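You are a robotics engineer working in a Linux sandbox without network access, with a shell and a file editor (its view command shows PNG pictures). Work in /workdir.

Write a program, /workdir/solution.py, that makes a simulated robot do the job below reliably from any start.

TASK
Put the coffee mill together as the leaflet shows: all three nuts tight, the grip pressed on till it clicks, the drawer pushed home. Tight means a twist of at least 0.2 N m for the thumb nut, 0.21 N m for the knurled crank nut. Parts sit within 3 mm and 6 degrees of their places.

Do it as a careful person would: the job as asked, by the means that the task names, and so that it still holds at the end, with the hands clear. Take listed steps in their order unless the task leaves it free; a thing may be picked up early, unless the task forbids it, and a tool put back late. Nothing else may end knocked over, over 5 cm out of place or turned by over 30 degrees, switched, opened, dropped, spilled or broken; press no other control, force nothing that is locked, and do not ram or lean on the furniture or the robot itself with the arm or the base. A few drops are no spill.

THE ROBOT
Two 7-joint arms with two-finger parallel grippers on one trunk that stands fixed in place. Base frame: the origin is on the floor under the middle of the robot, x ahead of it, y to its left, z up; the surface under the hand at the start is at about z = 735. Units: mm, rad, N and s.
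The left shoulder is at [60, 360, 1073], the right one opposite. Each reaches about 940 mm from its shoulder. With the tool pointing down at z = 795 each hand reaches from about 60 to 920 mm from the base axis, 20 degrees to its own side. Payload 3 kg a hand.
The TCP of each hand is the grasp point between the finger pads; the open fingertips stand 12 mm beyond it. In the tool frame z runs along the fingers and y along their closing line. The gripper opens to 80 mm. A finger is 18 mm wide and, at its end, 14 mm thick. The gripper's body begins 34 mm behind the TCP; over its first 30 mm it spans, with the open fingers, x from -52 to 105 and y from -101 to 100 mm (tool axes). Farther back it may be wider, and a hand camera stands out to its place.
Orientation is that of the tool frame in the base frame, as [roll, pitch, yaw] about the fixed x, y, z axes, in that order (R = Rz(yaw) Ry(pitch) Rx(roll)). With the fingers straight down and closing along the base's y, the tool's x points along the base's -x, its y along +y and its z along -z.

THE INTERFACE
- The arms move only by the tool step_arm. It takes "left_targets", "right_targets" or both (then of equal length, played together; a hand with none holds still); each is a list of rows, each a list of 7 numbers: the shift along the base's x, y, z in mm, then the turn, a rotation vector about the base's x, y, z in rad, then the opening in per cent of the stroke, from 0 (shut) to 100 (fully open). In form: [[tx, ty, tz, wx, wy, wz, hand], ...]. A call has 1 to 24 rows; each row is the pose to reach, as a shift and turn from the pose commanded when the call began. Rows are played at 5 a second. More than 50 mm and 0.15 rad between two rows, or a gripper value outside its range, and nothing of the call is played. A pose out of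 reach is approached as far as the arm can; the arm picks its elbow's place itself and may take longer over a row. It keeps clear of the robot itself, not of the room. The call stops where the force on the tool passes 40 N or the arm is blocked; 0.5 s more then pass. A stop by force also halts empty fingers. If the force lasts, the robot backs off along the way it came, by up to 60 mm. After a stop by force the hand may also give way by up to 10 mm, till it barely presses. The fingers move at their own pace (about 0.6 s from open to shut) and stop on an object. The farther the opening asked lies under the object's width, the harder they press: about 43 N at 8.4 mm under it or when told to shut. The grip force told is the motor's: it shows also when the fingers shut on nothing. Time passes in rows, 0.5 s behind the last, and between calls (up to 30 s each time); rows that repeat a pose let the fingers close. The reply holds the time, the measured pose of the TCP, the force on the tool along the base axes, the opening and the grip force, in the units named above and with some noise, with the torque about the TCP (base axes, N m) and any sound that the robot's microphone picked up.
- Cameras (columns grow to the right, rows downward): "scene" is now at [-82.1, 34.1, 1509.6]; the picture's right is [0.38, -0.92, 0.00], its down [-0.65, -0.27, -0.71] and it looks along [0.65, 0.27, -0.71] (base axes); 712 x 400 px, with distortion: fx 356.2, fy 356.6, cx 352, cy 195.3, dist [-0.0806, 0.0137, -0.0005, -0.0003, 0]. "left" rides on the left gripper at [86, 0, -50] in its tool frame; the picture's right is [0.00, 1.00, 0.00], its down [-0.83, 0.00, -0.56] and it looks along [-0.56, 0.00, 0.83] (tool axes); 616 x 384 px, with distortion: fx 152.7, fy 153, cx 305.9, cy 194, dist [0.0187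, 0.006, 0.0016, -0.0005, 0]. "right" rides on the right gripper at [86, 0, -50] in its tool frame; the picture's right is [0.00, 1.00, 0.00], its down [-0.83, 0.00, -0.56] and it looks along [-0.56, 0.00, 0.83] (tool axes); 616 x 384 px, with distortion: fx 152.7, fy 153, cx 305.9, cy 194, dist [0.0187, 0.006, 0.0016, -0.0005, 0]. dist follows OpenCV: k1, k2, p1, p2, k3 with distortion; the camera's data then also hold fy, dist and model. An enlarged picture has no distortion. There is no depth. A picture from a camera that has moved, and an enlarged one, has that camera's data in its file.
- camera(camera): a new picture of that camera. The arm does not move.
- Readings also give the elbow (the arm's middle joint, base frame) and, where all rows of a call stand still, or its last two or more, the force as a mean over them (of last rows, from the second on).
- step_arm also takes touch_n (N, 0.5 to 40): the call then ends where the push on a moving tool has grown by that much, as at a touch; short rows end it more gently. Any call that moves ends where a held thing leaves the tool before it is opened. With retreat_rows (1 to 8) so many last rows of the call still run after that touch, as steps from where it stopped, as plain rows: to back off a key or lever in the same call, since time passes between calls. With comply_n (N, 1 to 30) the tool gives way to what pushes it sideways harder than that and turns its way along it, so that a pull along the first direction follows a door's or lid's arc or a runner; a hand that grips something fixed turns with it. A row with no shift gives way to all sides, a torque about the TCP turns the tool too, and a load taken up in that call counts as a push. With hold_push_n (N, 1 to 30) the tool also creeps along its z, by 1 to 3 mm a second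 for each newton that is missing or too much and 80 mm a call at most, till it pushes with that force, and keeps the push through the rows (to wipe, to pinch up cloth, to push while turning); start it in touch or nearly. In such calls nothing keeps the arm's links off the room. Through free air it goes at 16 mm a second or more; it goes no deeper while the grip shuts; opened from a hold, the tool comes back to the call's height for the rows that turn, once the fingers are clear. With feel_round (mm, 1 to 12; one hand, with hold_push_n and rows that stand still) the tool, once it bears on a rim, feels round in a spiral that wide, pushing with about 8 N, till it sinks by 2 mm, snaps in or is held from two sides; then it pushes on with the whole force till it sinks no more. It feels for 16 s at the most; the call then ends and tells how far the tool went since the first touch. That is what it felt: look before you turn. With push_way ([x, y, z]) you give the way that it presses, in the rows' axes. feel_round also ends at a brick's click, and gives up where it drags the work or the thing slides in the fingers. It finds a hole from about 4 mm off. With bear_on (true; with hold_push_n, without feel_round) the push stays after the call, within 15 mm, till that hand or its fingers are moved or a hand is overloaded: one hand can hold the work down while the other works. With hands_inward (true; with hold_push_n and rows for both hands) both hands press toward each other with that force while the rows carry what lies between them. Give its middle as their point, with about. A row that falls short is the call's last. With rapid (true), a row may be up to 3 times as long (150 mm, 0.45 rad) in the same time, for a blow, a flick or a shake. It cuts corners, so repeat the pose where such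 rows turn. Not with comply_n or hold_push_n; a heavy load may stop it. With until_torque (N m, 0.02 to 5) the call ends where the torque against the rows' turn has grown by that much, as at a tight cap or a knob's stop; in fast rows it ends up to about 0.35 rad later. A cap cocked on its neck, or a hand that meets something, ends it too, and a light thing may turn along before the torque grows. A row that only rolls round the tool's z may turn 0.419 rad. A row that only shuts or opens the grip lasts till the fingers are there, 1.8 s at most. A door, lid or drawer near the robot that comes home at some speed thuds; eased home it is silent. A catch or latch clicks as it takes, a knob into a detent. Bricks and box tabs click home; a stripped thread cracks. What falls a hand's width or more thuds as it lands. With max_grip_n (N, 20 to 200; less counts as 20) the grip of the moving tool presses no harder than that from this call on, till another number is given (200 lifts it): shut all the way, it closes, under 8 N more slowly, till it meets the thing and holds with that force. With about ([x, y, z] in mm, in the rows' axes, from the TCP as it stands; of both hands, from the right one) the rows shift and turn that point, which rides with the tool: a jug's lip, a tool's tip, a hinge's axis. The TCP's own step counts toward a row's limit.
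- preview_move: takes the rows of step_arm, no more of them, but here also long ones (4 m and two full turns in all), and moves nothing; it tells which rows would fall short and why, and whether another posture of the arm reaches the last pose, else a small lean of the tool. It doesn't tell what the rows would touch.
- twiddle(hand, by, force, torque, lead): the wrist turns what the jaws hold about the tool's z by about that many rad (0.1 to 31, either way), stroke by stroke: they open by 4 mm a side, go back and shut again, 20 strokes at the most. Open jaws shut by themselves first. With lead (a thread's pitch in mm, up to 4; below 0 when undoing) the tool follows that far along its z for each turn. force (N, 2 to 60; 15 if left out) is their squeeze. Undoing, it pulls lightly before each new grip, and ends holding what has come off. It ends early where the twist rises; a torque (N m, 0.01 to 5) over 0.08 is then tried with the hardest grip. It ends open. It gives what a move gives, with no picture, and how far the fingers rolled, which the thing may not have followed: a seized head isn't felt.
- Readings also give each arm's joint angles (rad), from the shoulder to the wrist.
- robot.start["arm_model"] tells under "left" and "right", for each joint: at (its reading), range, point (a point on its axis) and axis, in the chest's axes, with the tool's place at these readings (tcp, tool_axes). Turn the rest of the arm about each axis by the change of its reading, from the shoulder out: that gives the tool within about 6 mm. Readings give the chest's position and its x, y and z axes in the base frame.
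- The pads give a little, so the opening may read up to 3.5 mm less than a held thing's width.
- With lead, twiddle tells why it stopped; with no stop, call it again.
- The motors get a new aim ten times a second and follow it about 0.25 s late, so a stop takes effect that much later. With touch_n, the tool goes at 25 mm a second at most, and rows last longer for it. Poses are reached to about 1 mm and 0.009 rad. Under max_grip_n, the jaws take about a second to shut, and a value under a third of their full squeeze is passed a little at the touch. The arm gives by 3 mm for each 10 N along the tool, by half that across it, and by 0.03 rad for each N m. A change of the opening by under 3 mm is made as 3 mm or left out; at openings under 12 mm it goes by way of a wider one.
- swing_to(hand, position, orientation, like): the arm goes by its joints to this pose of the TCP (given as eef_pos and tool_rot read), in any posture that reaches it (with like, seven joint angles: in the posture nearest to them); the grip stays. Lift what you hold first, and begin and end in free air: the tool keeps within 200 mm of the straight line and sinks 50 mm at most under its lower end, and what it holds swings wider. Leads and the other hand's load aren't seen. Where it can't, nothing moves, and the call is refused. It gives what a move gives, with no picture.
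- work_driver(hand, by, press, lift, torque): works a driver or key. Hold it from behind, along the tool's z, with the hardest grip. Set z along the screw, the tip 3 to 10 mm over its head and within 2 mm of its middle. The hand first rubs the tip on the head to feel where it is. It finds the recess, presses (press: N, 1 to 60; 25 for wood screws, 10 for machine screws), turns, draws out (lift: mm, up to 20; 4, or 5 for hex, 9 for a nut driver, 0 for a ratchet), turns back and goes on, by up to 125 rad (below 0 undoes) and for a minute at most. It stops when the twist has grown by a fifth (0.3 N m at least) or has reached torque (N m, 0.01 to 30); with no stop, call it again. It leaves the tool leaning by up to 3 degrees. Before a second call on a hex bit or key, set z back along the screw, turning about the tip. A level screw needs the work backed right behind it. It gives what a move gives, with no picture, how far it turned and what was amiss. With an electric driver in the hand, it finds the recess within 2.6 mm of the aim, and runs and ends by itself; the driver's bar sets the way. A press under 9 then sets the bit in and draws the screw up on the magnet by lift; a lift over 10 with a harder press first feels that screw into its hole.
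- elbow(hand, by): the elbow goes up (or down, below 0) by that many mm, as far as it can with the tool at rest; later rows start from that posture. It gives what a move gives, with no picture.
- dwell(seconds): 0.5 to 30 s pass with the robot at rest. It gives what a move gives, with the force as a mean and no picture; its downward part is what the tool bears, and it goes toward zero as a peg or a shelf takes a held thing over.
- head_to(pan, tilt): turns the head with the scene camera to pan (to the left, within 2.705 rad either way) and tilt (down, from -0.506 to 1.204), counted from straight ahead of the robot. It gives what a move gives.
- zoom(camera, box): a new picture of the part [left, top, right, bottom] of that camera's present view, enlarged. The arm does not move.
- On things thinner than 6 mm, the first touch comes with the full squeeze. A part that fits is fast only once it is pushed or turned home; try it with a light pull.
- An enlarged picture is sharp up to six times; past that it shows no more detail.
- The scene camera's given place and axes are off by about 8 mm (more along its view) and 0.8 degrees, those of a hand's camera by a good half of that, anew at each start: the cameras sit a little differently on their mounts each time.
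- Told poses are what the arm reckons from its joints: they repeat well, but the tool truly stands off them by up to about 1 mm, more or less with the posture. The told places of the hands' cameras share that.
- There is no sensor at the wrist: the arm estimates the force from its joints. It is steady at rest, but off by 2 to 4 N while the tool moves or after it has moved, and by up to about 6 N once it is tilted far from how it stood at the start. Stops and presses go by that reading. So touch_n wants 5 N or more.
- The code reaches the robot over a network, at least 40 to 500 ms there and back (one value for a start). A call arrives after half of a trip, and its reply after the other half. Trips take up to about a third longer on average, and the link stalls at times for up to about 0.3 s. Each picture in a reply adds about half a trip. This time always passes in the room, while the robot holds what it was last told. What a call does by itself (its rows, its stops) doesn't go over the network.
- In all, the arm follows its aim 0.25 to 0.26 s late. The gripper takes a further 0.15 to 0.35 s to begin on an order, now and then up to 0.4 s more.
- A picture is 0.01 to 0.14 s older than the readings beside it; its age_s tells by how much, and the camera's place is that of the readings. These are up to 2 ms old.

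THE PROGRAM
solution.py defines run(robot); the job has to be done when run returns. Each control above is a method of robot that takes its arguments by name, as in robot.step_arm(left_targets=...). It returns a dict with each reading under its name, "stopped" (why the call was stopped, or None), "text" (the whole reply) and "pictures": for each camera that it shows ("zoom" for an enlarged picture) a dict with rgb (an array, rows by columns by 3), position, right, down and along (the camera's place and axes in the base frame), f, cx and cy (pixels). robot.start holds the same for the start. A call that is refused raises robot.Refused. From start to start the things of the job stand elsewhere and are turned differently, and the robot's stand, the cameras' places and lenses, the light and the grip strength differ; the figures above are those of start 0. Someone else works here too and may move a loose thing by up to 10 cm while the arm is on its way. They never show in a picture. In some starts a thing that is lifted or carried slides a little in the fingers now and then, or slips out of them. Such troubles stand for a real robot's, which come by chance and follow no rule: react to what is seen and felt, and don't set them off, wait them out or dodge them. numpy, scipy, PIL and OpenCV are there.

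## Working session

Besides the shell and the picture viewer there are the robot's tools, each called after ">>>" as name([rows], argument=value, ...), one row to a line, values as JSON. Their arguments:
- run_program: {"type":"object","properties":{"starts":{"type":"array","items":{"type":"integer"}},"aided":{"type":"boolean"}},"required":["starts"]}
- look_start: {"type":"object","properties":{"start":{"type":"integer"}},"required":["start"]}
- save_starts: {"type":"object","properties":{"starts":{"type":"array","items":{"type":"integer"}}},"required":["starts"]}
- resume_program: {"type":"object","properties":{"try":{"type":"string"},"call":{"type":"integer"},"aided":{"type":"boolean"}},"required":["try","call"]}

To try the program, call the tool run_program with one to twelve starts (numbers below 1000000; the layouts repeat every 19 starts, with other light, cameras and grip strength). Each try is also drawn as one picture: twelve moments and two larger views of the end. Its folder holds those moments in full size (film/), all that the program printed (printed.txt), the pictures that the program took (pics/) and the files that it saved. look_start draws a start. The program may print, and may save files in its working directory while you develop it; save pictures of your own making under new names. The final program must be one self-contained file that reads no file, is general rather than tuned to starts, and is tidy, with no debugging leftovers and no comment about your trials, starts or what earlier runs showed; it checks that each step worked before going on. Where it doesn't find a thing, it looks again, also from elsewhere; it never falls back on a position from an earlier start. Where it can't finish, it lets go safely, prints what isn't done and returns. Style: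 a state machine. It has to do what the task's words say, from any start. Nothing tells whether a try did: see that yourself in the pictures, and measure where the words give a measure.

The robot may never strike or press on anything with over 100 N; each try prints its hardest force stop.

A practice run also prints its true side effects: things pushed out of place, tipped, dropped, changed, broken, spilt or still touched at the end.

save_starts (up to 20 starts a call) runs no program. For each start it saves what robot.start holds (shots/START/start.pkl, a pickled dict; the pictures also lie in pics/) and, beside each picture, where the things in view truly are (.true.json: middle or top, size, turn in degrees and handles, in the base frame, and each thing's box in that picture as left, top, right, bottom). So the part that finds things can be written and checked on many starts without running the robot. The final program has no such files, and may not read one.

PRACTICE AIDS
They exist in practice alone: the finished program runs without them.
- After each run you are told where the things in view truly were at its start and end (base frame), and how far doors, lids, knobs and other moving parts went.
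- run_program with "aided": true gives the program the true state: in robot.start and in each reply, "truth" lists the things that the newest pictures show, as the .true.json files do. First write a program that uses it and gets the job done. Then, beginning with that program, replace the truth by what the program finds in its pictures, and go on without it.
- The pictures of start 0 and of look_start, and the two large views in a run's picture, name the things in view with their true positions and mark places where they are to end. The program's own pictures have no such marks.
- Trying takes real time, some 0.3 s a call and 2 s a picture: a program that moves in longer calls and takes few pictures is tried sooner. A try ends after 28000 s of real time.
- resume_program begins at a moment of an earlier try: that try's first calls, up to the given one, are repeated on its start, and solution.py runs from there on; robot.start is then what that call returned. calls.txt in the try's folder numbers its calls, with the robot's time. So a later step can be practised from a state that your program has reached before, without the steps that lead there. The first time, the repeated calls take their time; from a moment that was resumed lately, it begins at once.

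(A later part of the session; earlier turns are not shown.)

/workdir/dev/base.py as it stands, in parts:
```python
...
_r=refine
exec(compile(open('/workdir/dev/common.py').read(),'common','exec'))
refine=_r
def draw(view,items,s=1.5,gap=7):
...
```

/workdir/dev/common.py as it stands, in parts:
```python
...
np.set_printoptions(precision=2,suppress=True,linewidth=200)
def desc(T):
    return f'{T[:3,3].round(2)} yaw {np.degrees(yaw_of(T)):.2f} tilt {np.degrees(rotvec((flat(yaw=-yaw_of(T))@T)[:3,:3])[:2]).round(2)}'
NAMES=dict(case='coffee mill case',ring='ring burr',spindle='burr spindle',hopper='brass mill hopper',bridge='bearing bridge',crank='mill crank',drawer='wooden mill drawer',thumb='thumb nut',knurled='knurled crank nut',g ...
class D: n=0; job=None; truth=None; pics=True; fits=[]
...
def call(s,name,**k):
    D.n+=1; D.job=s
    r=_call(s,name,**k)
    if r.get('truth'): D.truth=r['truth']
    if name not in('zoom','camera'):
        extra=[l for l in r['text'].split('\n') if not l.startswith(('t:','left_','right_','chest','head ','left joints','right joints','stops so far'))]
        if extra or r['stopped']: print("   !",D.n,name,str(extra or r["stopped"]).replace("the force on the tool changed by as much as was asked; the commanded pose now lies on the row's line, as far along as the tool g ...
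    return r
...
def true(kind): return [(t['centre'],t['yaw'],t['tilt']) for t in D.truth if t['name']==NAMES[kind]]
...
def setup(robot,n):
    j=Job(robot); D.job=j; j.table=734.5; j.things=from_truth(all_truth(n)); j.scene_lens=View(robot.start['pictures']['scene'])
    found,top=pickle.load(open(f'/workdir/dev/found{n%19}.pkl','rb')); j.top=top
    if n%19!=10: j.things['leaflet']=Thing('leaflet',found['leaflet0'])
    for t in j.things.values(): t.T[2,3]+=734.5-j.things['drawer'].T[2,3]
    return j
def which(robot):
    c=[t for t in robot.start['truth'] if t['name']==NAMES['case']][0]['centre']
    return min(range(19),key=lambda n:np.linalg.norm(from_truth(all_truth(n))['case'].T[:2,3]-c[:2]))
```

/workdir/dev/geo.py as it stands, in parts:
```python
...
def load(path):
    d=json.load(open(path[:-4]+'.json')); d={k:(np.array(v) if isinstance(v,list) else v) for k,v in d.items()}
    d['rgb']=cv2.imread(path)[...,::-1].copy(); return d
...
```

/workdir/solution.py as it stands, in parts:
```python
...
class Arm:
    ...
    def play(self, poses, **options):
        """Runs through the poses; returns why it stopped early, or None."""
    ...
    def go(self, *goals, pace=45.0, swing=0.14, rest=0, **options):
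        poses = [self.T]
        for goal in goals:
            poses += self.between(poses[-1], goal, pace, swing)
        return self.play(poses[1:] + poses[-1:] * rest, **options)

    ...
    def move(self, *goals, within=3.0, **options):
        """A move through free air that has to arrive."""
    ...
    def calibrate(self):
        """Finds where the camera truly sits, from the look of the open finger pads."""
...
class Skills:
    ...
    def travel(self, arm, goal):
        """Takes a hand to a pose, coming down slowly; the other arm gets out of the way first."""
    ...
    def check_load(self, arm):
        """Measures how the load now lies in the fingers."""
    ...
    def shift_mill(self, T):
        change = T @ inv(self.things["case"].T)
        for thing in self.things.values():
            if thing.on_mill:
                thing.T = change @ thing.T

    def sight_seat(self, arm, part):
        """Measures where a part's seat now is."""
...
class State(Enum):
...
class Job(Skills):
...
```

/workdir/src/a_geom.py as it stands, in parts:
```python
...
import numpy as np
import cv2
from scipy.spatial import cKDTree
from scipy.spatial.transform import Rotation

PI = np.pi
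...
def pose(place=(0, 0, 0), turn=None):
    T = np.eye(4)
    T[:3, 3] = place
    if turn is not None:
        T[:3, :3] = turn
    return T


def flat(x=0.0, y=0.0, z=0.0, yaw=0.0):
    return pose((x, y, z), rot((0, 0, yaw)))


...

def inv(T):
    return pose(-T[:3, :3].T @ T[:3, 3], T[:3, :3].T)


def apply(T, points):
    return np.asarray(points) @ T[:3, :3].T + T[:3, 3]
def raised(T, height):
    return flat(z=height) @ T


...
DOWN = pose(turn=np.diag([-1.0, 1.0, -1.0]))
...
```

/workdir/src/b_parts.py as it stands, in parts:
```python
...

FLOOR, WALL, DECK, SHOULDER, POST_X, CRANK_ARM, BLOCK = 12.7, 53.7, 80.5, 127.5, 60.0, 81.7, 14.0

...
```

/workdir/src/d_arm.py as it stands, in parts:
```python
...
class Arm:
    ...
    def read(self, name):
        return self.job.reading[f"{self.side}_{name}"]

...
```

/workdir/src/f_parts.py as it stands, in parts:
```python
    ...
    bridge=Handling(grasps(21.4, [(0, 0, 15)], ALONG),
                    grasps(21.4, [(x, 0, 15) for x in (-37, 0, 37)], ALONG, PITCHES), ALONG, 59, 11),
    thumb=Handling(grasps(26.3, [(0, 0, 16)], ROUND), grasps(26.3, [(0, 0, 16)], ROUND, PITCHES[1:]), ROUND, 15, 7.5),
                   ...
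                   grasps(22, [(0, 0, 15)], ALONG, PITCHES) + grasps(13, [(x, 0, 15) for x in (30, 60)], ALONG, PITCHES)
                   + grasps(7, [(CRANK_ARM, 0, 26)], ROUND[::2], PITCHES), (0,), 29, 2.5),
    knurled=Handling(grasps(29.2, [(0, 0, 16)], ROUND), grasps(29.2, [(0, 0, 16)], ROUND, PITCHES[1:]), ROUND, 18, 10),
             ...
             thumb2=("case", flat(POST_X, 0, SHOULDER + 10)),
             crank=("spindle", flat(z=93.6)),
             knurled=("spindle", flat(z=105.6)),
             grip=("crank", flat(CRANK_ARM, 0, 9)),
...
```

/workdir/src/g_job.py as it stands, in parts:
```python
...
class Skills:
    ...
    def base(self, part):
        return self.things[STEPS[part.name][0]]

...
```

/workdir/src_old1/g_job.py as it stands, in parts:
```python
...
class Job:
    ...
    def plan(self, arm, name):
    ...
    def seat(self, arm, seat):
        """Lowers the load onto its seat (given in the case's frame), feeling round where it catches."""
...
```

View /tmp/a.png

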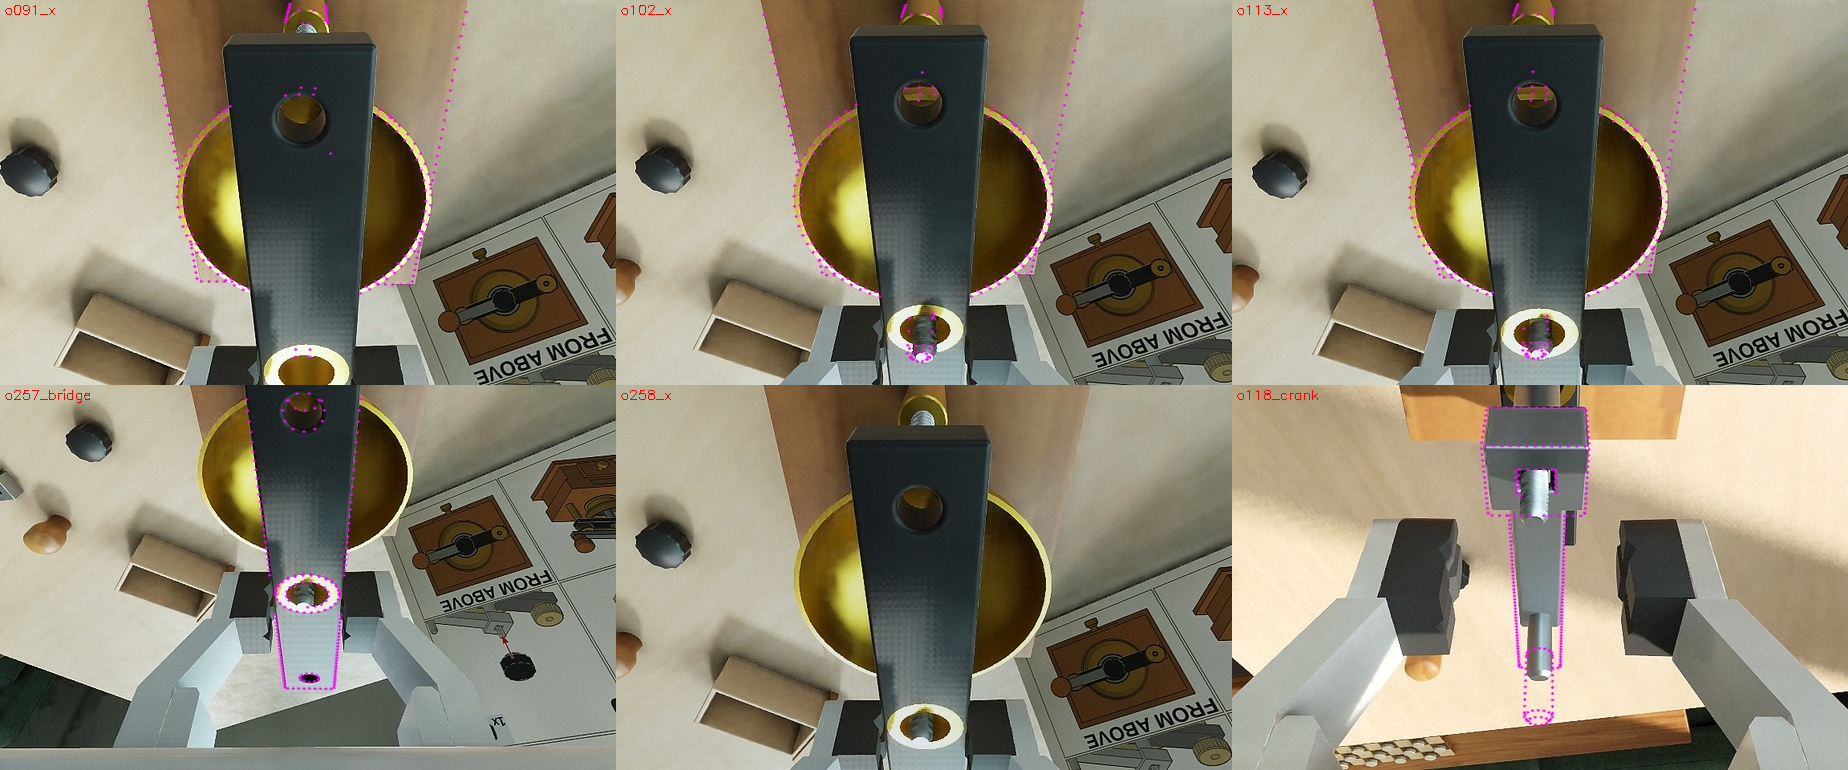

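```bash
cd /workdir && python3 - <<'E'
exec(open('/workdir/dev/base.py').read())
import glob
for f in sorted(glob.glob('runs/024_start12/f*_x.pkl'))[::3]+sorted(glob.glob('runs/024_start12/f*_x.pkl'))[-2:]+sorted(glob.glob('runs/022_start2/f*_x.pkl'))[-3:]:
    T=pickle.load(open(f,'rb'))[5]; print(f,abs(T[:3,:3]@T[:3,:3].T-np.eye(3)).max())
st=pickle.load(open('shots/0/start.pkl','rb'))
for s in('left','right'): print(s,st['arm_model'][s]['range'],st['arm_model'][s]['at'])
E
grep -h "inspect spindle" runs/024*/printed.txt; sed -n '/PLAN spindle/,/SEARCH/p' runs/024_start3/printed.txt | head -24 | cut -c1-200
```

```text
runs/024_start12/f023_x.pkl 2.220446049250313e-16
runs/024_start12/f054_x.pkl 3.197442310920451e-14
runs/024_start12/f091_x.pkl 4.0181191707233666e-12
runs/024_start12/f124_x.pkl 5.03650454675153e-10
runs/024_start12/f159_x.pkl 6.296130439231717e-08
runs/024_start12/f193_x.pkl 7.87468922658352e-06
runs/024_start12/f226_x.pkl 0.000982150400826054
runs/024_start12/f258_x.pkl 0.11145903298769322
runs/024_start12/f247_x.pkl 0.02368919945355219
runs/024_start12/f258_x.pkl 0.11145903298769322
runs/022_start2/f152_x.pkl 0.0020847268528170204
runs/022_start2/f155_x.pkl 0.03081866101347175
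runs/022_start2/f158_x.pkl 0.2913113782877884
left [[-2.86234, 2.86234], [-1.72788, 1.72788], [-2.86234, 2.86234], [0.10472, 3.03687], [-2.86234, 2.86234], [-0.57596, 3.12414], [-3.64774, 2.07694]] [-0.40806, -0.35675, 0.01885, 2.57192, 0.0082, 0.92677, -0.39532]
right [[-2.86234, 2.86234], [-1.72788, 1.72788], [-2.86234, 2.86234], [0.10472, 3.03687], [-2.86234, 2.86234], [-0.57596, 3.12414], [-3.64774, 2.07694]] [0.73286, -0.04695, 0.11519, 2.15478, 0.00541, 1.03341, 0.84666]
   [51] inspect spindle 0.86 [-0.05 -0.06 -0.22] yaw -0.53 tilt [-0.13  0.08]
   [55] inspect spindle 0.92 [-0.35  0.11  0.49] yaw -0.28 tilt [0.19 0.04]
   [53] inspect spindle 0.89 [ 0.09 -0.28 -0.02] yaw -0.18 tilt [-0.1  -0.05]
   [56] inspect spindle 0.86 [-0.39 -0.32 -0.21] yaw -1.32 tilt [-0.59  0.6 ]
   [68] inspect spindle 0.91 [-0.34  0.04  0.21] yaw 1.08 tilt [-0.02  0.2 ]
   [55] inspect spindle 0.84 [0.31 0.26 0.24] yaw 0.06 tilt [ 0.01 -0.12]
>>> PLAN spindle 0.0 left True [ 0.  0. 90.] yaw 60.00 tilt [0. 0.]
>>> on_fetch spindle t 37.1
   [34] fit spindle [577.57 527.31 748.47] yaw -81.07 tilt [-0.02  0.05] share 0.92 | moved [-0.39 -0.36 -0.03] yaw -2.07 tilt [-0.02  0.05]
   [36] fit spindle [578.   527.61 748.52] yaw -81.26 tilt [-0.05  0.09] share 0.89 | moved [-0.38 -0.52  0.06] yaw -0.19 tilt [-0.03  0.04]
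   [36] fit spindle [577.8  527.6  748.59] yaw -81.57 tilt [-0.1   0.11] share 0.80 | moved [-0.02 -0.2   0.07] yaw -0.31 tilt [-0.05  0.02]
   [39] fit spindle [577.89 527.59 748.59] yaw -81.20 tilt [-0.33  0.1 ] share 0.93 | moved [0.02 0.09 0.  ] yaw 0.37 tilt [-0.24 -0.01]
   [39] fit spindle [577.66 527.67 748.75] yaw -81.15 tilt [-0.48  0.18] share 0.90 | moved [-0.11 -0.21  0.16] yaw 0.05 tilt [-0.15  0.08]
fetch: the spindle has left the fingers
>>> on_recover spindle t 47.3
>>> on_search spindle t 51.0
   SEARCH spindle [{'name': 'burr spindle', 'centre': [577.0, 528.0, 804.0], 'size': [27.0, 27.0, 126.0], 'yaw': -77.0, 'tilt': 0, 'foot_top_z': [741.0, 867.0]}]
>>> PLAN spindle 0.0 left True [ 0.  0. 90.] yaw 60.00 tilt [0. 0.]
>>> on_fetch spindle t 53.2
   [49] fit spindle [577.66 528.26 748.49] yaw -78.34 tilt [-0.    0.07] share 0.91 | moved [-0.33 -0.27 -0.01] yaw -1.34 tilt [-0.    0.07]
   [51] fit spindle [577.75 527.86 748.64] yaw -78.28 tilt [-0.03  0.17] share 0.91 | moved [-0.77 -0.77  0.15] yaw 0.06 tilt [-0.03  0.1 ]
   [51] fit spindle [577.5  528.11 748.79] yaw -77.49 tilt [-0.02  0.23] share 0.76 | moved [-0.29 -0.19  0.15] yaw 0.79 tilt [0.01 0.07]
   [54] fit spindle [577.91 528.2  748.79] yaw -78.09 tilt [-0.4   0.01] share 0.94 | moved [-0.    0.42  0.  ] yaw -0.61 tilt [-0.38 -0.22]
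   [54] fit spindle [577.7  528.24 749.03] yaw -78.15 tilt [-0.49  0.04] share 0.91 | moved [-0.08 -0.2   0.23] yaw -0.06 tilt [-0.09  0.03]
   [56] fit spindle [577.39 528.15 778.82] yaw -78.26 tilt [-0.49  0.04] share 0.90 | moved [-0.01 -0.01 -0.01] yaw -0.00 tilt [0.   0.01]
   [56] fit spindle [577.32 528.18 778.77] yaw -78.29 tilt [-0.57  0.1 ] share 0.89 | moved [-0.05 -0.07 -0.05] yaw -0.03 tilt [-0.08  0.06]
>>> on_fit spindle t 62.5
   [59] fit spindle [768.68 334.76 842.43] yaw -123.35 tilt [-0.21 -0.04] share 0.87 | moved [-0.12  0.06  0.  ] yaw 0.00 tilt [0.03 0.06]
   [59] fit spindle [768.62 335.17 842.64] yaw -123.33 tilt [-0.61  0.31] share 0.92 | moved [-0.42 -0.21  0.21] yaw 0.03 tilt [-0.37  0.41]
   [60] fit x [768.45 334.62 734.75] yaw -123.93 tilt [-0.03 -0.  ] share 0.77 | moved [-0.31 -0.09  0.09] yaw -0.69 tilt [-0.03  0.  ]
```

```bash
cd /workdir
python3 - <<'E'
def sub(f,a,b):
    s=open(f).read(); assert s.count(a)==1,(f,a,s.count(a)); open(f,'w').write(s.replace(a,b))
sub('src/a_geom.py','''def inv(T):
    return pose(-T[:3, :3].T @ T[:3, 3], T[:3, :3].T)


''','')
sub('src/a_geom.py','import cv2\n','import cv2\nfrom numpy.linalg import inv\n')
sub('src/b_parts.py','80.5, 127.5,','80.5, 126.7,')
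sub('src/f_parts.py','flat(z=93.6)','flat(z=94.5)')
sub('src/f_parts.py','flat(z=105.6)','flat(z=106.4)')
sub('src/f_parts.py','(0,), 29, 2.5)','(0,), 29, 4.5)')
sub('src/f_parts.py','ALONG, 59, 11)','ALONG, 60, 12)')
sub('dev/common.py','def desc(T):','''_print=print
def print(*a,**k):
    with open('log.txt','a') as f: _print(*a,file=f)
    if str(a[0]).startswith(('Not done','The mill')): _print(*a)
def desc(T):''')
sub('dev/base.py','refine=_r','refine=_r; print=_print')
E
cat > dev/aid.py <<'E'
SKIP={}
def trace(name):
    f=getattr(Job,name)
    def g(s):
        if name!='on_choose': print('>>>',name,s.part and s.part.name,'t',s.reading['t'],'w',s.plan.arm and s.plan.arm.width)
        r=f(s)
        if name=='on_choose' and s.part: p=s.plan; print('>>> PLAN',s.part.name,f'{p.cost:.1f}',p.arm.side,p.direct,desc(p.grasp.T@DOWN))
        if name=='on_check' and D.truth: print('   TRUE',true(s.part.kind),'case',true('case'),'crank',true('crank'))
        return r
    setattr(Job,name,g)
def on_survey(j):
    n=which(j.robot); k=setup(j.robot,n); D.job=j
    j.table,j.things,j.top,j.scene_lens=k.table,k.things,k.top,k.scene_lens
    for a in j.arms: print('cal',a.calibrate())
    for name in SKIP.get(n,SKIP.get('all',())): j.things[name].done=True
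    return State.CHOOSE
def on_search(j):
    for th in j.missing:
        j.call('camera',camera='scene'); j.call('camera',camera=j.plan.arm.side)
        ts=[t for t in D.truth if t['name']==NAMES[th.kind] and (th.kind!='thumb' or t['centre'][2]<800)]
        print('   SEARCH',th.name,ts)
        t=min(ts,key=lambda t:np.linalg.norm(np.array(t['centre'][:2])-th.T[:2,3]))
        T=flat(*t['centre'][:2],j.table+14*(th.kind=='spindle'),np.radians(t['yaw']))@flat(-39.7*(th.kind=='crank'),-31.3*(th.kind=='drawer'))
        if th.kind=='case': j.shift_mill(T)
        elif t['tilt']>10 or t['foot_top_z'][0]>745: return State.FINISH
        else: th.T=T
    j.missing=[]
    return State.RECOVER
Job.on_survey=on_survey; Job.on_search=on_search; Job.SETBACKS=4
for n in dir(Job):
    if n.startswith('on_'): trace(n)
E
cat > dev/e14.py <<'E'
SKIP['all']=('hopper',)
_lower=Job.lower
def lower(j,a,seat):
    part=a.load
    if part.kind!='bridge': return _lower(j,a,seat)
    D.pics=False
    base=j.base(part); rng=np.random.default_rng(1)
    left=lambda:(inv(base.T@seat)@a.T@part.held)[2,3]
    j.travel(a,raised(base.T@seat@inv(part.held),61))
    for trial in range(20):
        method=('feel4','peck','wipe','feel6')[trial%4]
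        j.check_load(a); c0=base.T.copy(); j.sight_seat(a,part); print('   DRAG',desc(inv(c0)@base.T))
        ang=rng.uniform(0,2*PI); line=flat(.9*np.cos(ang),.9*np.sin(ang))@base.T@seat@inv(part.held)
        a.move(raised(line,35),pace=8); t0=j.reading['t']
        a.go(raised(line,22),pace=1.6,touch_n=6); caught=left(); n=0
        if caught<25: method='direct'
        elif method.startswith('feel'):
            a.go(raised(a.T,1.5)); a.play([a.T]*4,hold_push_n=5,feel_round=int(method[4]))
        elif method=='peck':
            for n in range(1,30):
                d=flat(*(.32*n**.5*np.array([np.cos(2.4*n),np.sin(2.4*n)])))
                a.go(raised(d@line,caught+2)); a.go(raised(d@line,22),pace=1.6,touch_n=6)
                if left()<25: break
        elif method=='wipe':
            for n in range(8):
                z=left(); s=n+np.arange(1,13)/12
                a.play([raised(flat(.55*k*np.cos(2*PI*k),.55*k*np.sin(2*PI*k))@line,z) for k in s],hold_push_n=5)
                if left()<caught-2.5: break
        print('BENCH',method,f'caught {caught:.1f} left {left():.1f} n {n} dt {j.reading["t"]-t0:.0f}')
        a.go(raised(line,left()),raised(line,61),pace=6)
    raise SystemExit
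Job.lower=lower
E
cat > mk.sh <<'E'
#!/bin/bash
cd /workdir; cat src/*.py dev/common.py "$@" > solution.py; python3 -m py_compile solution.py
E
./mk.sh dev/aid.py dev/e14.py
```

```text
(no output)
```

>>> run_program(starts=[12,4,17], aided=true)

```text
start 12: the program ran to its end; ended at 402 s after 214 calls; force stops 0; side effects: cmill bridge is still touched; picture: runs/025_start12/film.png
truly, at the start (base frame, mm): coffee mill case middle [642.0, 372.0, 808.0], turned -39.0 degrees; ring burr middle [466.0, 427.0, 748.0], turned 26.0 degrees; burr spindle middle [565.0, 532.0, 804.0], turned -90.0 degrees; brass mill hopper middle [683.0, 698.0, 757.0], turned 73.0 degrees; bearing bridge middle [493.0, 704.0, 740.0], turned 134.0 degrees; mill crank middle [503.0, 116.0, 748.0], turned 149.0 degrees; wooden mill drawer middle [721.0, 132.0, 754.0], turned 106.0 degrees; thumb nut middle [500.0, 9.0, 742.0], turned 15.0 degrees; thumb nut middle [483.0, -81.0, 742.0], turned 148.0 degrees; knurled crank nut middle [565.0, 207.0, 745.0], turned -123.0 degrees; crank grip middle [593.0, 86.0, 752.0], turned -61.0 degrees; spindle block middle [565.0, 532.0, 742.0], turned -90.0 degrees; table up button middle [395.0, -60.0, 692.0], slid to -0.0 (shut 0.0, open 2.0); table down button middle [395.0, -103.0, 692.0], slid to -0.0 (shut 0.0, open 2.0)
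truly, at the end (base frame, mm): coffee mill case middle [641.0, 371.0, 808.0], turned -38.0 degrees; ring burr middle [641.0, 371.0, 814.0], turned -38.0 degrees; burr spindle middle [641.0, 371.0, 852.0], turned -129.0 degrees; brass mill hopper middle [683.0, 698.0, 757.0], turned 73.0 degrees; bearing bridge middle [641.0, 372.0, 927.0], turned 142.0 degrees; mill crank middle [503.0, 116.0, 748.0], turned 149.0 degrees; wooden mill drawer middle [721.0, 132.0, 754.0], turned 106.0 degrees; thumb nut middle [500.0, 9.0, 742.0], turned 15.0 degrees; thumb nut middle [483.0, -81.0, 742.0], turned 148.0 degrees; knurled crank nut middle [565.0, 207.0, 745.0], turned -123.0 degrees; crank grip middle [593.0, 86.0, 752.0], turned -61.0 degrees; spindle block middle [565.0, 532.0, 742.0], turned -90.0 degrees; sit-stand table top middle [746.0, 345.0, 688.0], slid to -0.0 (shut 0.0, open 400.0); coffee mill leaflet middle [903.0, 535.0, 868.0], turned -97.0 degrees
truly, parts that move: table up button slides from 0 (shut) to 2 (open) mm: -0 at the start, -0 to -0 on the way, -0 at the end; table down button slides from 0 (shut) to 2 (open) mm: -0 at the start, -0 to -0 on the way, -0 at the end; sit-stand table top slides from 0 (shut) to 400 (open) mm: -0 at the start, -0 to -0 on the way, -0 at the end

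start 4: the program ran to its end; ended at 450 s after 222 calls; force stops 0; side effects: cmill bridge is still touched; picture: runs/025_start4/film.png
truly, at the start (base frame, mm): coffee mill case middle [671.0, 388.0, 808.0], turned 26.0 degrees; ring burr middle [537.0, 253.0, 748.0], turned 6.0 degrees; burr spindle middle [631.0, 594.0, 804.0], turned -106.0 degrees; brass mill hopper middle [493.0, 560.0, 757.0], turned -102.0 degrees; bearing bridge middle [558.0, 744.0, 740.0], turned 34.0 degrees; mill crank middle [709.0, 45.0, 748.0], turned 163.0 degrees; wooden mill drawer middle [789.0, 208.0, 754.0], turned -87.0 degrees; thumb nut middle [495.0, 426.0, 742.0], turned 124.0 degrees; thumb nut middle [495.0, -91.0, 742.0], turned -87.0 degrees; knurled crank nut middle [550.0, 149.0, 745.0], turned -94.0 degrees; crank grip middle [451.0, 302.0, 752.0], turned -98.0 degrees; table up button middle [395.0, -60.0, 692.0], slid to -0.0 (shut 0.0, open 2.0); table down button middle [395.0, -103.0, 692.0], slid to -0.0 (shut 0.0, open 2.0)
truly, at the end (base frame, mm): coffee mill case middle [671.0, 388.0, 808.0], turned 26.0 degrees; ring burr middle [671.0, 388.0, 814.0], turned -154.0 degrees; burr spindle middle [671.0, 388.0, 852.0], turned -158.0 degrees; brass mill hopper middle [493.0, 560.0, 757.0], turned -102.0 degrees; bearing bridge middle [670.0, 389.0, 925.0], turned 27.0 degrees; mill crank middle [709.0, 45.0, 748.0], turned 163.0 degrees; wooden mill drawer middle [789.0, 208.0, 754.0], turned -87.0 degrees; thumb nut middle [495.0, 426.0, 742.0], turned 124.0 degrees; thumb nut middle [495.0, -91.0, 742.0], turned -87.0 degrees; knurled crank nut middle [550.0, 149.0, 745.0], turned -94.0 degrees; crank grip middle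 [451.0, 302.0, 752.0], turned -98.0 degrees; sit-stand table top middle [746.0, 345.0, 688.0], slid to -0.0 (shut 0.0, open 400.0); spindle block middle [631.0, 594.0, 742.0], turned -106.0 degrees; coffee mill leaflet middle [964.0, 562.0, 868.0], turned -85.0 degrees
truly, parts that move: table up button slides from 0 (shut) to 2 (open) mm: -0 at the start, -0 to -0 on the way, -0 at the end; table down button slides from 0 (shut) to 2 (open) mm: -0 at the start, -0 to -0 on the way, -0 at the end; sit-stand table top slides from 0 (shut) to 400 (open) mm: -0 at the start, -0 to -0 on the way, -0 at the end

start 17: the program ran to its end; ended at 368 s after 220 calls; force stops 0; side effects: cmill bridge is still touched; picture: runs/025_start17/film.png
truly, at the start (base frame, mm): coffee mill case middle [666.0, -118.0, 808.0], turned -16.0 degrees; ring burr middle [514.0, -172.0, 748.0], turned -110.0 degrees; burr spindle middle [715.0, -340.0, 804.0], turned -55.0 degrees; brass mill hopper middle [570.0, -474.0, 757.0], turned -72.0 degrees; bearing bridge middle [538.0, 18.0, 740.0], turned -179.0 degrees; mill crank middle [742.0, -488.0, 748.0], turned -94.0 degrees; wooden mill drawer middle [820.0, -593.0, 754.0], turned 174.0 degrees; thumb nut middle [611.0, -782.0, 742.0], turned -98.0 degrees; thumb nut middle [613.0, -385.0, 742.0], turned -44.0 degrees; knurled crank nut middle [491.0, -612.0, 745.0], turned 81.0 degrees; crank grip middle [565.0, -648.0, 752.0], turned -158.0 degrees
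truly, at the end (base frame, mm): coffee mill case middle [666.0, -117.0, 808.0], turned -16.0 degrees; ring burr middle [666.0, -117.0, 814.0], turned -16.0 degrees; burr spindle middle [666.0, -117.0, 852.0], turned -15.0 degrees; brass mill hopper middle [570.0, -474.0, 757.0], turned -72.0 degrees; bearing bridge middle [665.0, -117.0, 927.0], turned 164.0 degrees; mill crank middle [742.0, -488.0, 748.0], turned -94.0 degrees; wooden mill drawer middle [820.0, -593.0, 754.0], turned 174.0 degrees; thumb nut middle [611.0, -782.0, 742.0], turned -98.0 degrees; thumb nut middle [613.0, -385.0, 742.0], turned -44.0 degrees; knurled crank nut middle [491.0, -612.0, 745.0], turned 81.0 degrees; crank grip middle [565.0, -648.0, 752.0], turned -158.0 degrees; spindle block middle [715.0, -340.0, 742.0], turned -55.0 degrees; coffee mill leaflet middle [954.0, -279.0, 868.0], turned -94.0 degrees; sit-stand table top middle [746.0, -455.0, 688.0], slid to -0.0 (shut 0.0, open 400.0)
truly, parts that move: sit-stand table top slides from 0 (shut) to 400 (open) mm: -0 at the start, -0 to -0 on the way, -0 at the end
```

```bash
cd /workdir && for s in 12 4 17; do echo == $s; grep -E "BENCH|DRAG|^[a-z]+: " runs/025_start$s/log.txt | sed 's/ tilt.*//' | awk '/BENCH/{printf "%s ", $0; next} {print}' | sed 's/  */ /g' | sort | cut -c1-110; done
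```

```text
== 12
 DRAG [ 0.29 -0.15 0.03] yaw 0.02
BENCH direct caught 21.8 left 21.8 n 0 dt 2 DRAG [0.14 0.12 0.02] yaw -0.09
BENCH direct caught 21.9 left 21.9 n 0 dt 2 
BENCH direct caught 21.9 left 21.9 n 0 dt 2 DRAG [ 0.04 -0.55 -0.03] yaw -0.07
BENCH direct caught 22.0 left 22.0 n 0 dt 2 DRAG [ 0.09 -0.2 0.01] yaw 0.00
BENCH direct caught 22.0 left 22.0 n 0 dt 2 DRAG [ 0.09 0.09 -0. ] yaw 0.03
BENCH direct caught 22.0 left 22.0 n 0 dt 2 DRAG [0.08 0.09 0.05] yaw 0.02
BENCH direct caught 22.2 left 22.2 n 0 dt 2 DRAG [ 0.01 -0.17 -0. ] yaw -0.17
BENCH direct caught 22.5 left 22.5 n 0 dt 2 DRAG [-0.61 -0.21 -0.01] yaw 0.01
BENCH feel4 caught 29.0 left 29.6 n 0 dt 20 DRAG [ 0.05 -0.18 0.06] yaw -0.08
BENCH feel4 caught 29.7 left 29.7 n 0 dt 20 DRAG [-0.32 -0.04 0.01] yaw -0.00
BENCH feel4 caught 29.8 left 29.4 n 0 dt 20 DRAG [0.48 0.08 0.03] yaw 0.06
BENCH feel6 caught 29.5 left 30.1 n 0 dt 20 DRAG [-0.26 0.17 0.03] yaw -0.00
BENCH feel6 caught 29.7 left 5.1 n 0 dt 10 DRAG [-0.38 -0.48 0.01] yaw 0.04
BENCH peck caught 29.4 left 22.6 n 1 dt 4 DRAG [0.29 0.12 0.05] yaw 0.07
BENCH peck caught 29.4 left 22.8 n 1 dt 5 DRAG [0.14 0.24 0.01] yaw 0.04
BENCH peck caught 29.5 left 22.0 n 1 dt 5 DRAG [0.12 0.16 0.03] yaw 0.08
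BENCH wipe caught 29.4 left 30.0 n 7 dt 26 DRAG [-0.27 0.34 0.03] yaw 0.04
BENCH wipe caught 29.6 left 30.3 n 7 dt 26 DRAG [-0.29 0.1 -0.03] yaw 0.06
BENCH wipe caught 29.8 left 30.4 n 7 dt 26 DRAG [ 0.01 -0.08 0.05] yaw 0.05
BENCH wipe caught 29.9 left 30.4 n 7 dt 26 DRAG [0.34 0.24 0.04] yaw 0.02
== 4
 DRAG [-0.42 -0.8 0. ] yaw 0.14
BENCH direct caught 21.0 left 21.0 n 0 dt 2 DRAG [ 0.48 -0.13 0. ] yaw -0.01
BENCH direct caught 21.4 left 21.4 n 0 dt 3 DRAG [0.13 0.71 0.01] yaw 0.02
BENCH direct caught 21.5 left 21.5 n 0 dt 3 DRAG [0. 0.09 0.02] yaw -0.05
BENCH direct caught 21.6 left 21.6 n 0 dt 2 DRAG [0.49 0.32 0.02] yaw -0.00
BENCH direct caught 21.7 left 21.7 n 0 dt 2 DRAG [-0. -0.26 0.03] yaw 0.02
BENCH direct caught 21.8 left 21.8 n 0 dt 2 DRAG [-0.02 -0.22 -0. ] yaw 0.14
BENCH direct caught 22.5 left 22.5 n 0 dt 2 DRAG [-0.14 -0.05 -0.03] yaw 0.03
BENCH feel4 caught 29.8 left 29.7 n 0 dt 20 DRAG [-0.3 0.11 0.02] yaw -0.06
BENCH feel4 caught 29.9 left 29.9 n 0 dt 20 DRAG [0.13 0.19 0.02] yaw 0.03
BENCH feel6 caught 29.4 left 3.9 n 0 dt 11 DRAG [-0.02 -0.11 0.02] yaw -0.06
BENCH feel6 caught 29.6 left 30.6 n 0 dt 20 
BENCH feel6 caught 30.0 left 30.9 n 0 dt 20 DRAG [-0.13 0.06 -0. ] yaw -0.03
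BENCH peck caught 29.5 left 22.6 n 2 dt 8 DRAG [-0.24 0.04 0.01] yaw 0.09
BENCH peck caught 29.8 left 21.3 n 1 dt 5 DRAG [ 0.02 -0.11 0.01] yaw -0.02
BENCH peck caught 30.0 left 21.6 n 1 dt 5 DRAG [ 0.17 -0.24 0. ] yaw -0.07
BENCH wipe caught 29.6 left 30.4 n 7 dt 27 DRAG [-0.21 -0.04 0. ] yaw 0.08
BENCH wipe caught 29.7 left 30.3 n 7 dt 27 DRAG [-0.34 -0.12 -0.01] yaw -0.05
BENCH wipe caught 29.8 left 30.6 n 7 dt 27 DRAG [-0.17 0.01 -0.02] yaw 0.00
BENCH wipe caught 29.9 left 30.1 n 7 dt 27 DRAG [0. 0.24 0.01] yaw -0.02
BENCH wipe caught 30.2 left 30.6 n 7 dt 27 DRAG [0.07 0.09 0.05] yaw 0.12
== 17
 DRAG [-0.46 0.67 0.05] yaw -0.02
BENCH direct caught 21.4 left 21.4 n 0 dt 2 DRAG [ 0.01 -0.13 0.06] yaw -0.02
BENCH direct caught 21.4 left 21.4 n 0 dt 2 DRAG [ 0.2 -0.04 -0.01] yaw 0.00
BENCH direct caught 21.5 left 21.5 n 0 dt 2 DRAG [-0.45 -0.15 -0.06] yaw 0.05
BENCH direct caught 21.7 left 21.7 n 0 dt 2 DRAG [0.32 0.29 0.03] yaw -0.01
BENCH direct caught 21.8 left 21.8 n 0 dt 2 
BENCH direct caught 21.8 left 21.8 n 0 dt 2 DRAG [-0. 0.19 0.06] yaw -0.09
BENCH direct caught 21.9 left 21.9 n 0 dt 2 DRAG [ 0.1 -0.22 0.05] yaw 0.06
BENCH direct caught 22.0 left 22.0 n 0 dt 2 DRAG [ 0.03 -0.43 0.06] yaw -0.20
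BENCH direct caught 22.2 left 22.2 n 0 dt 2 DRAG [-0.23 -0.08 0.01] yaw 0.10
BENCH direct caught 22.3 left 22.3 n 0 dt 2 DRAG [-0.08 -0.17 0.03] yaw -0.03
BENCH direct caught 22.5 left 22.5 n 0 dt 2 DRAG [-0.38 -0.23 -0.01] yaw 0.09
BENCH feel4 caught 29.7 left 2.6 n 0 dt 10 DRAG [0. 0.22 0.02] yaw -0.22
BENCH feel6 caught 29.6 left 29.9 n 0 dt 20 DRAG [0.12 0.2 0. ] yaw -0.11
BENCH feel6 caught 29.8 left 2.8 n 0 dt 11 DRAG [-0.07 -0.14 0.04] yaw -0.04
BENCH feel6 caught 30.1 left 30.6 n 0 dt 20 DRAG [-0.2 -0.05 -0.04] yaw -0.01
BENCH peck caught 30.0 left 22.2 n 9 dt 23 DRAG [ 0.06 -0.42 0.05] yaw 0.18
BENCH wipe caught 29.5 left 30.1 n 7 dt 26 DRAG [-0. 0.03 0.03] yaw 0.00
BENCH wipe caught 29.6 left 30.4 n 7 dt 25 DRAG [0.2 0.28 0.04] yaw -0.09
BENCH wipe caught 29.8 left 30.5 n 7 dt 26 DRAG [-0.06 -0.09 0.03] yaw -0.05
BENCH wipe caught 30.0 left 30.5 n 7 dt 26 DRAG [0.22 0.15 0.04] yaw -0.09
```

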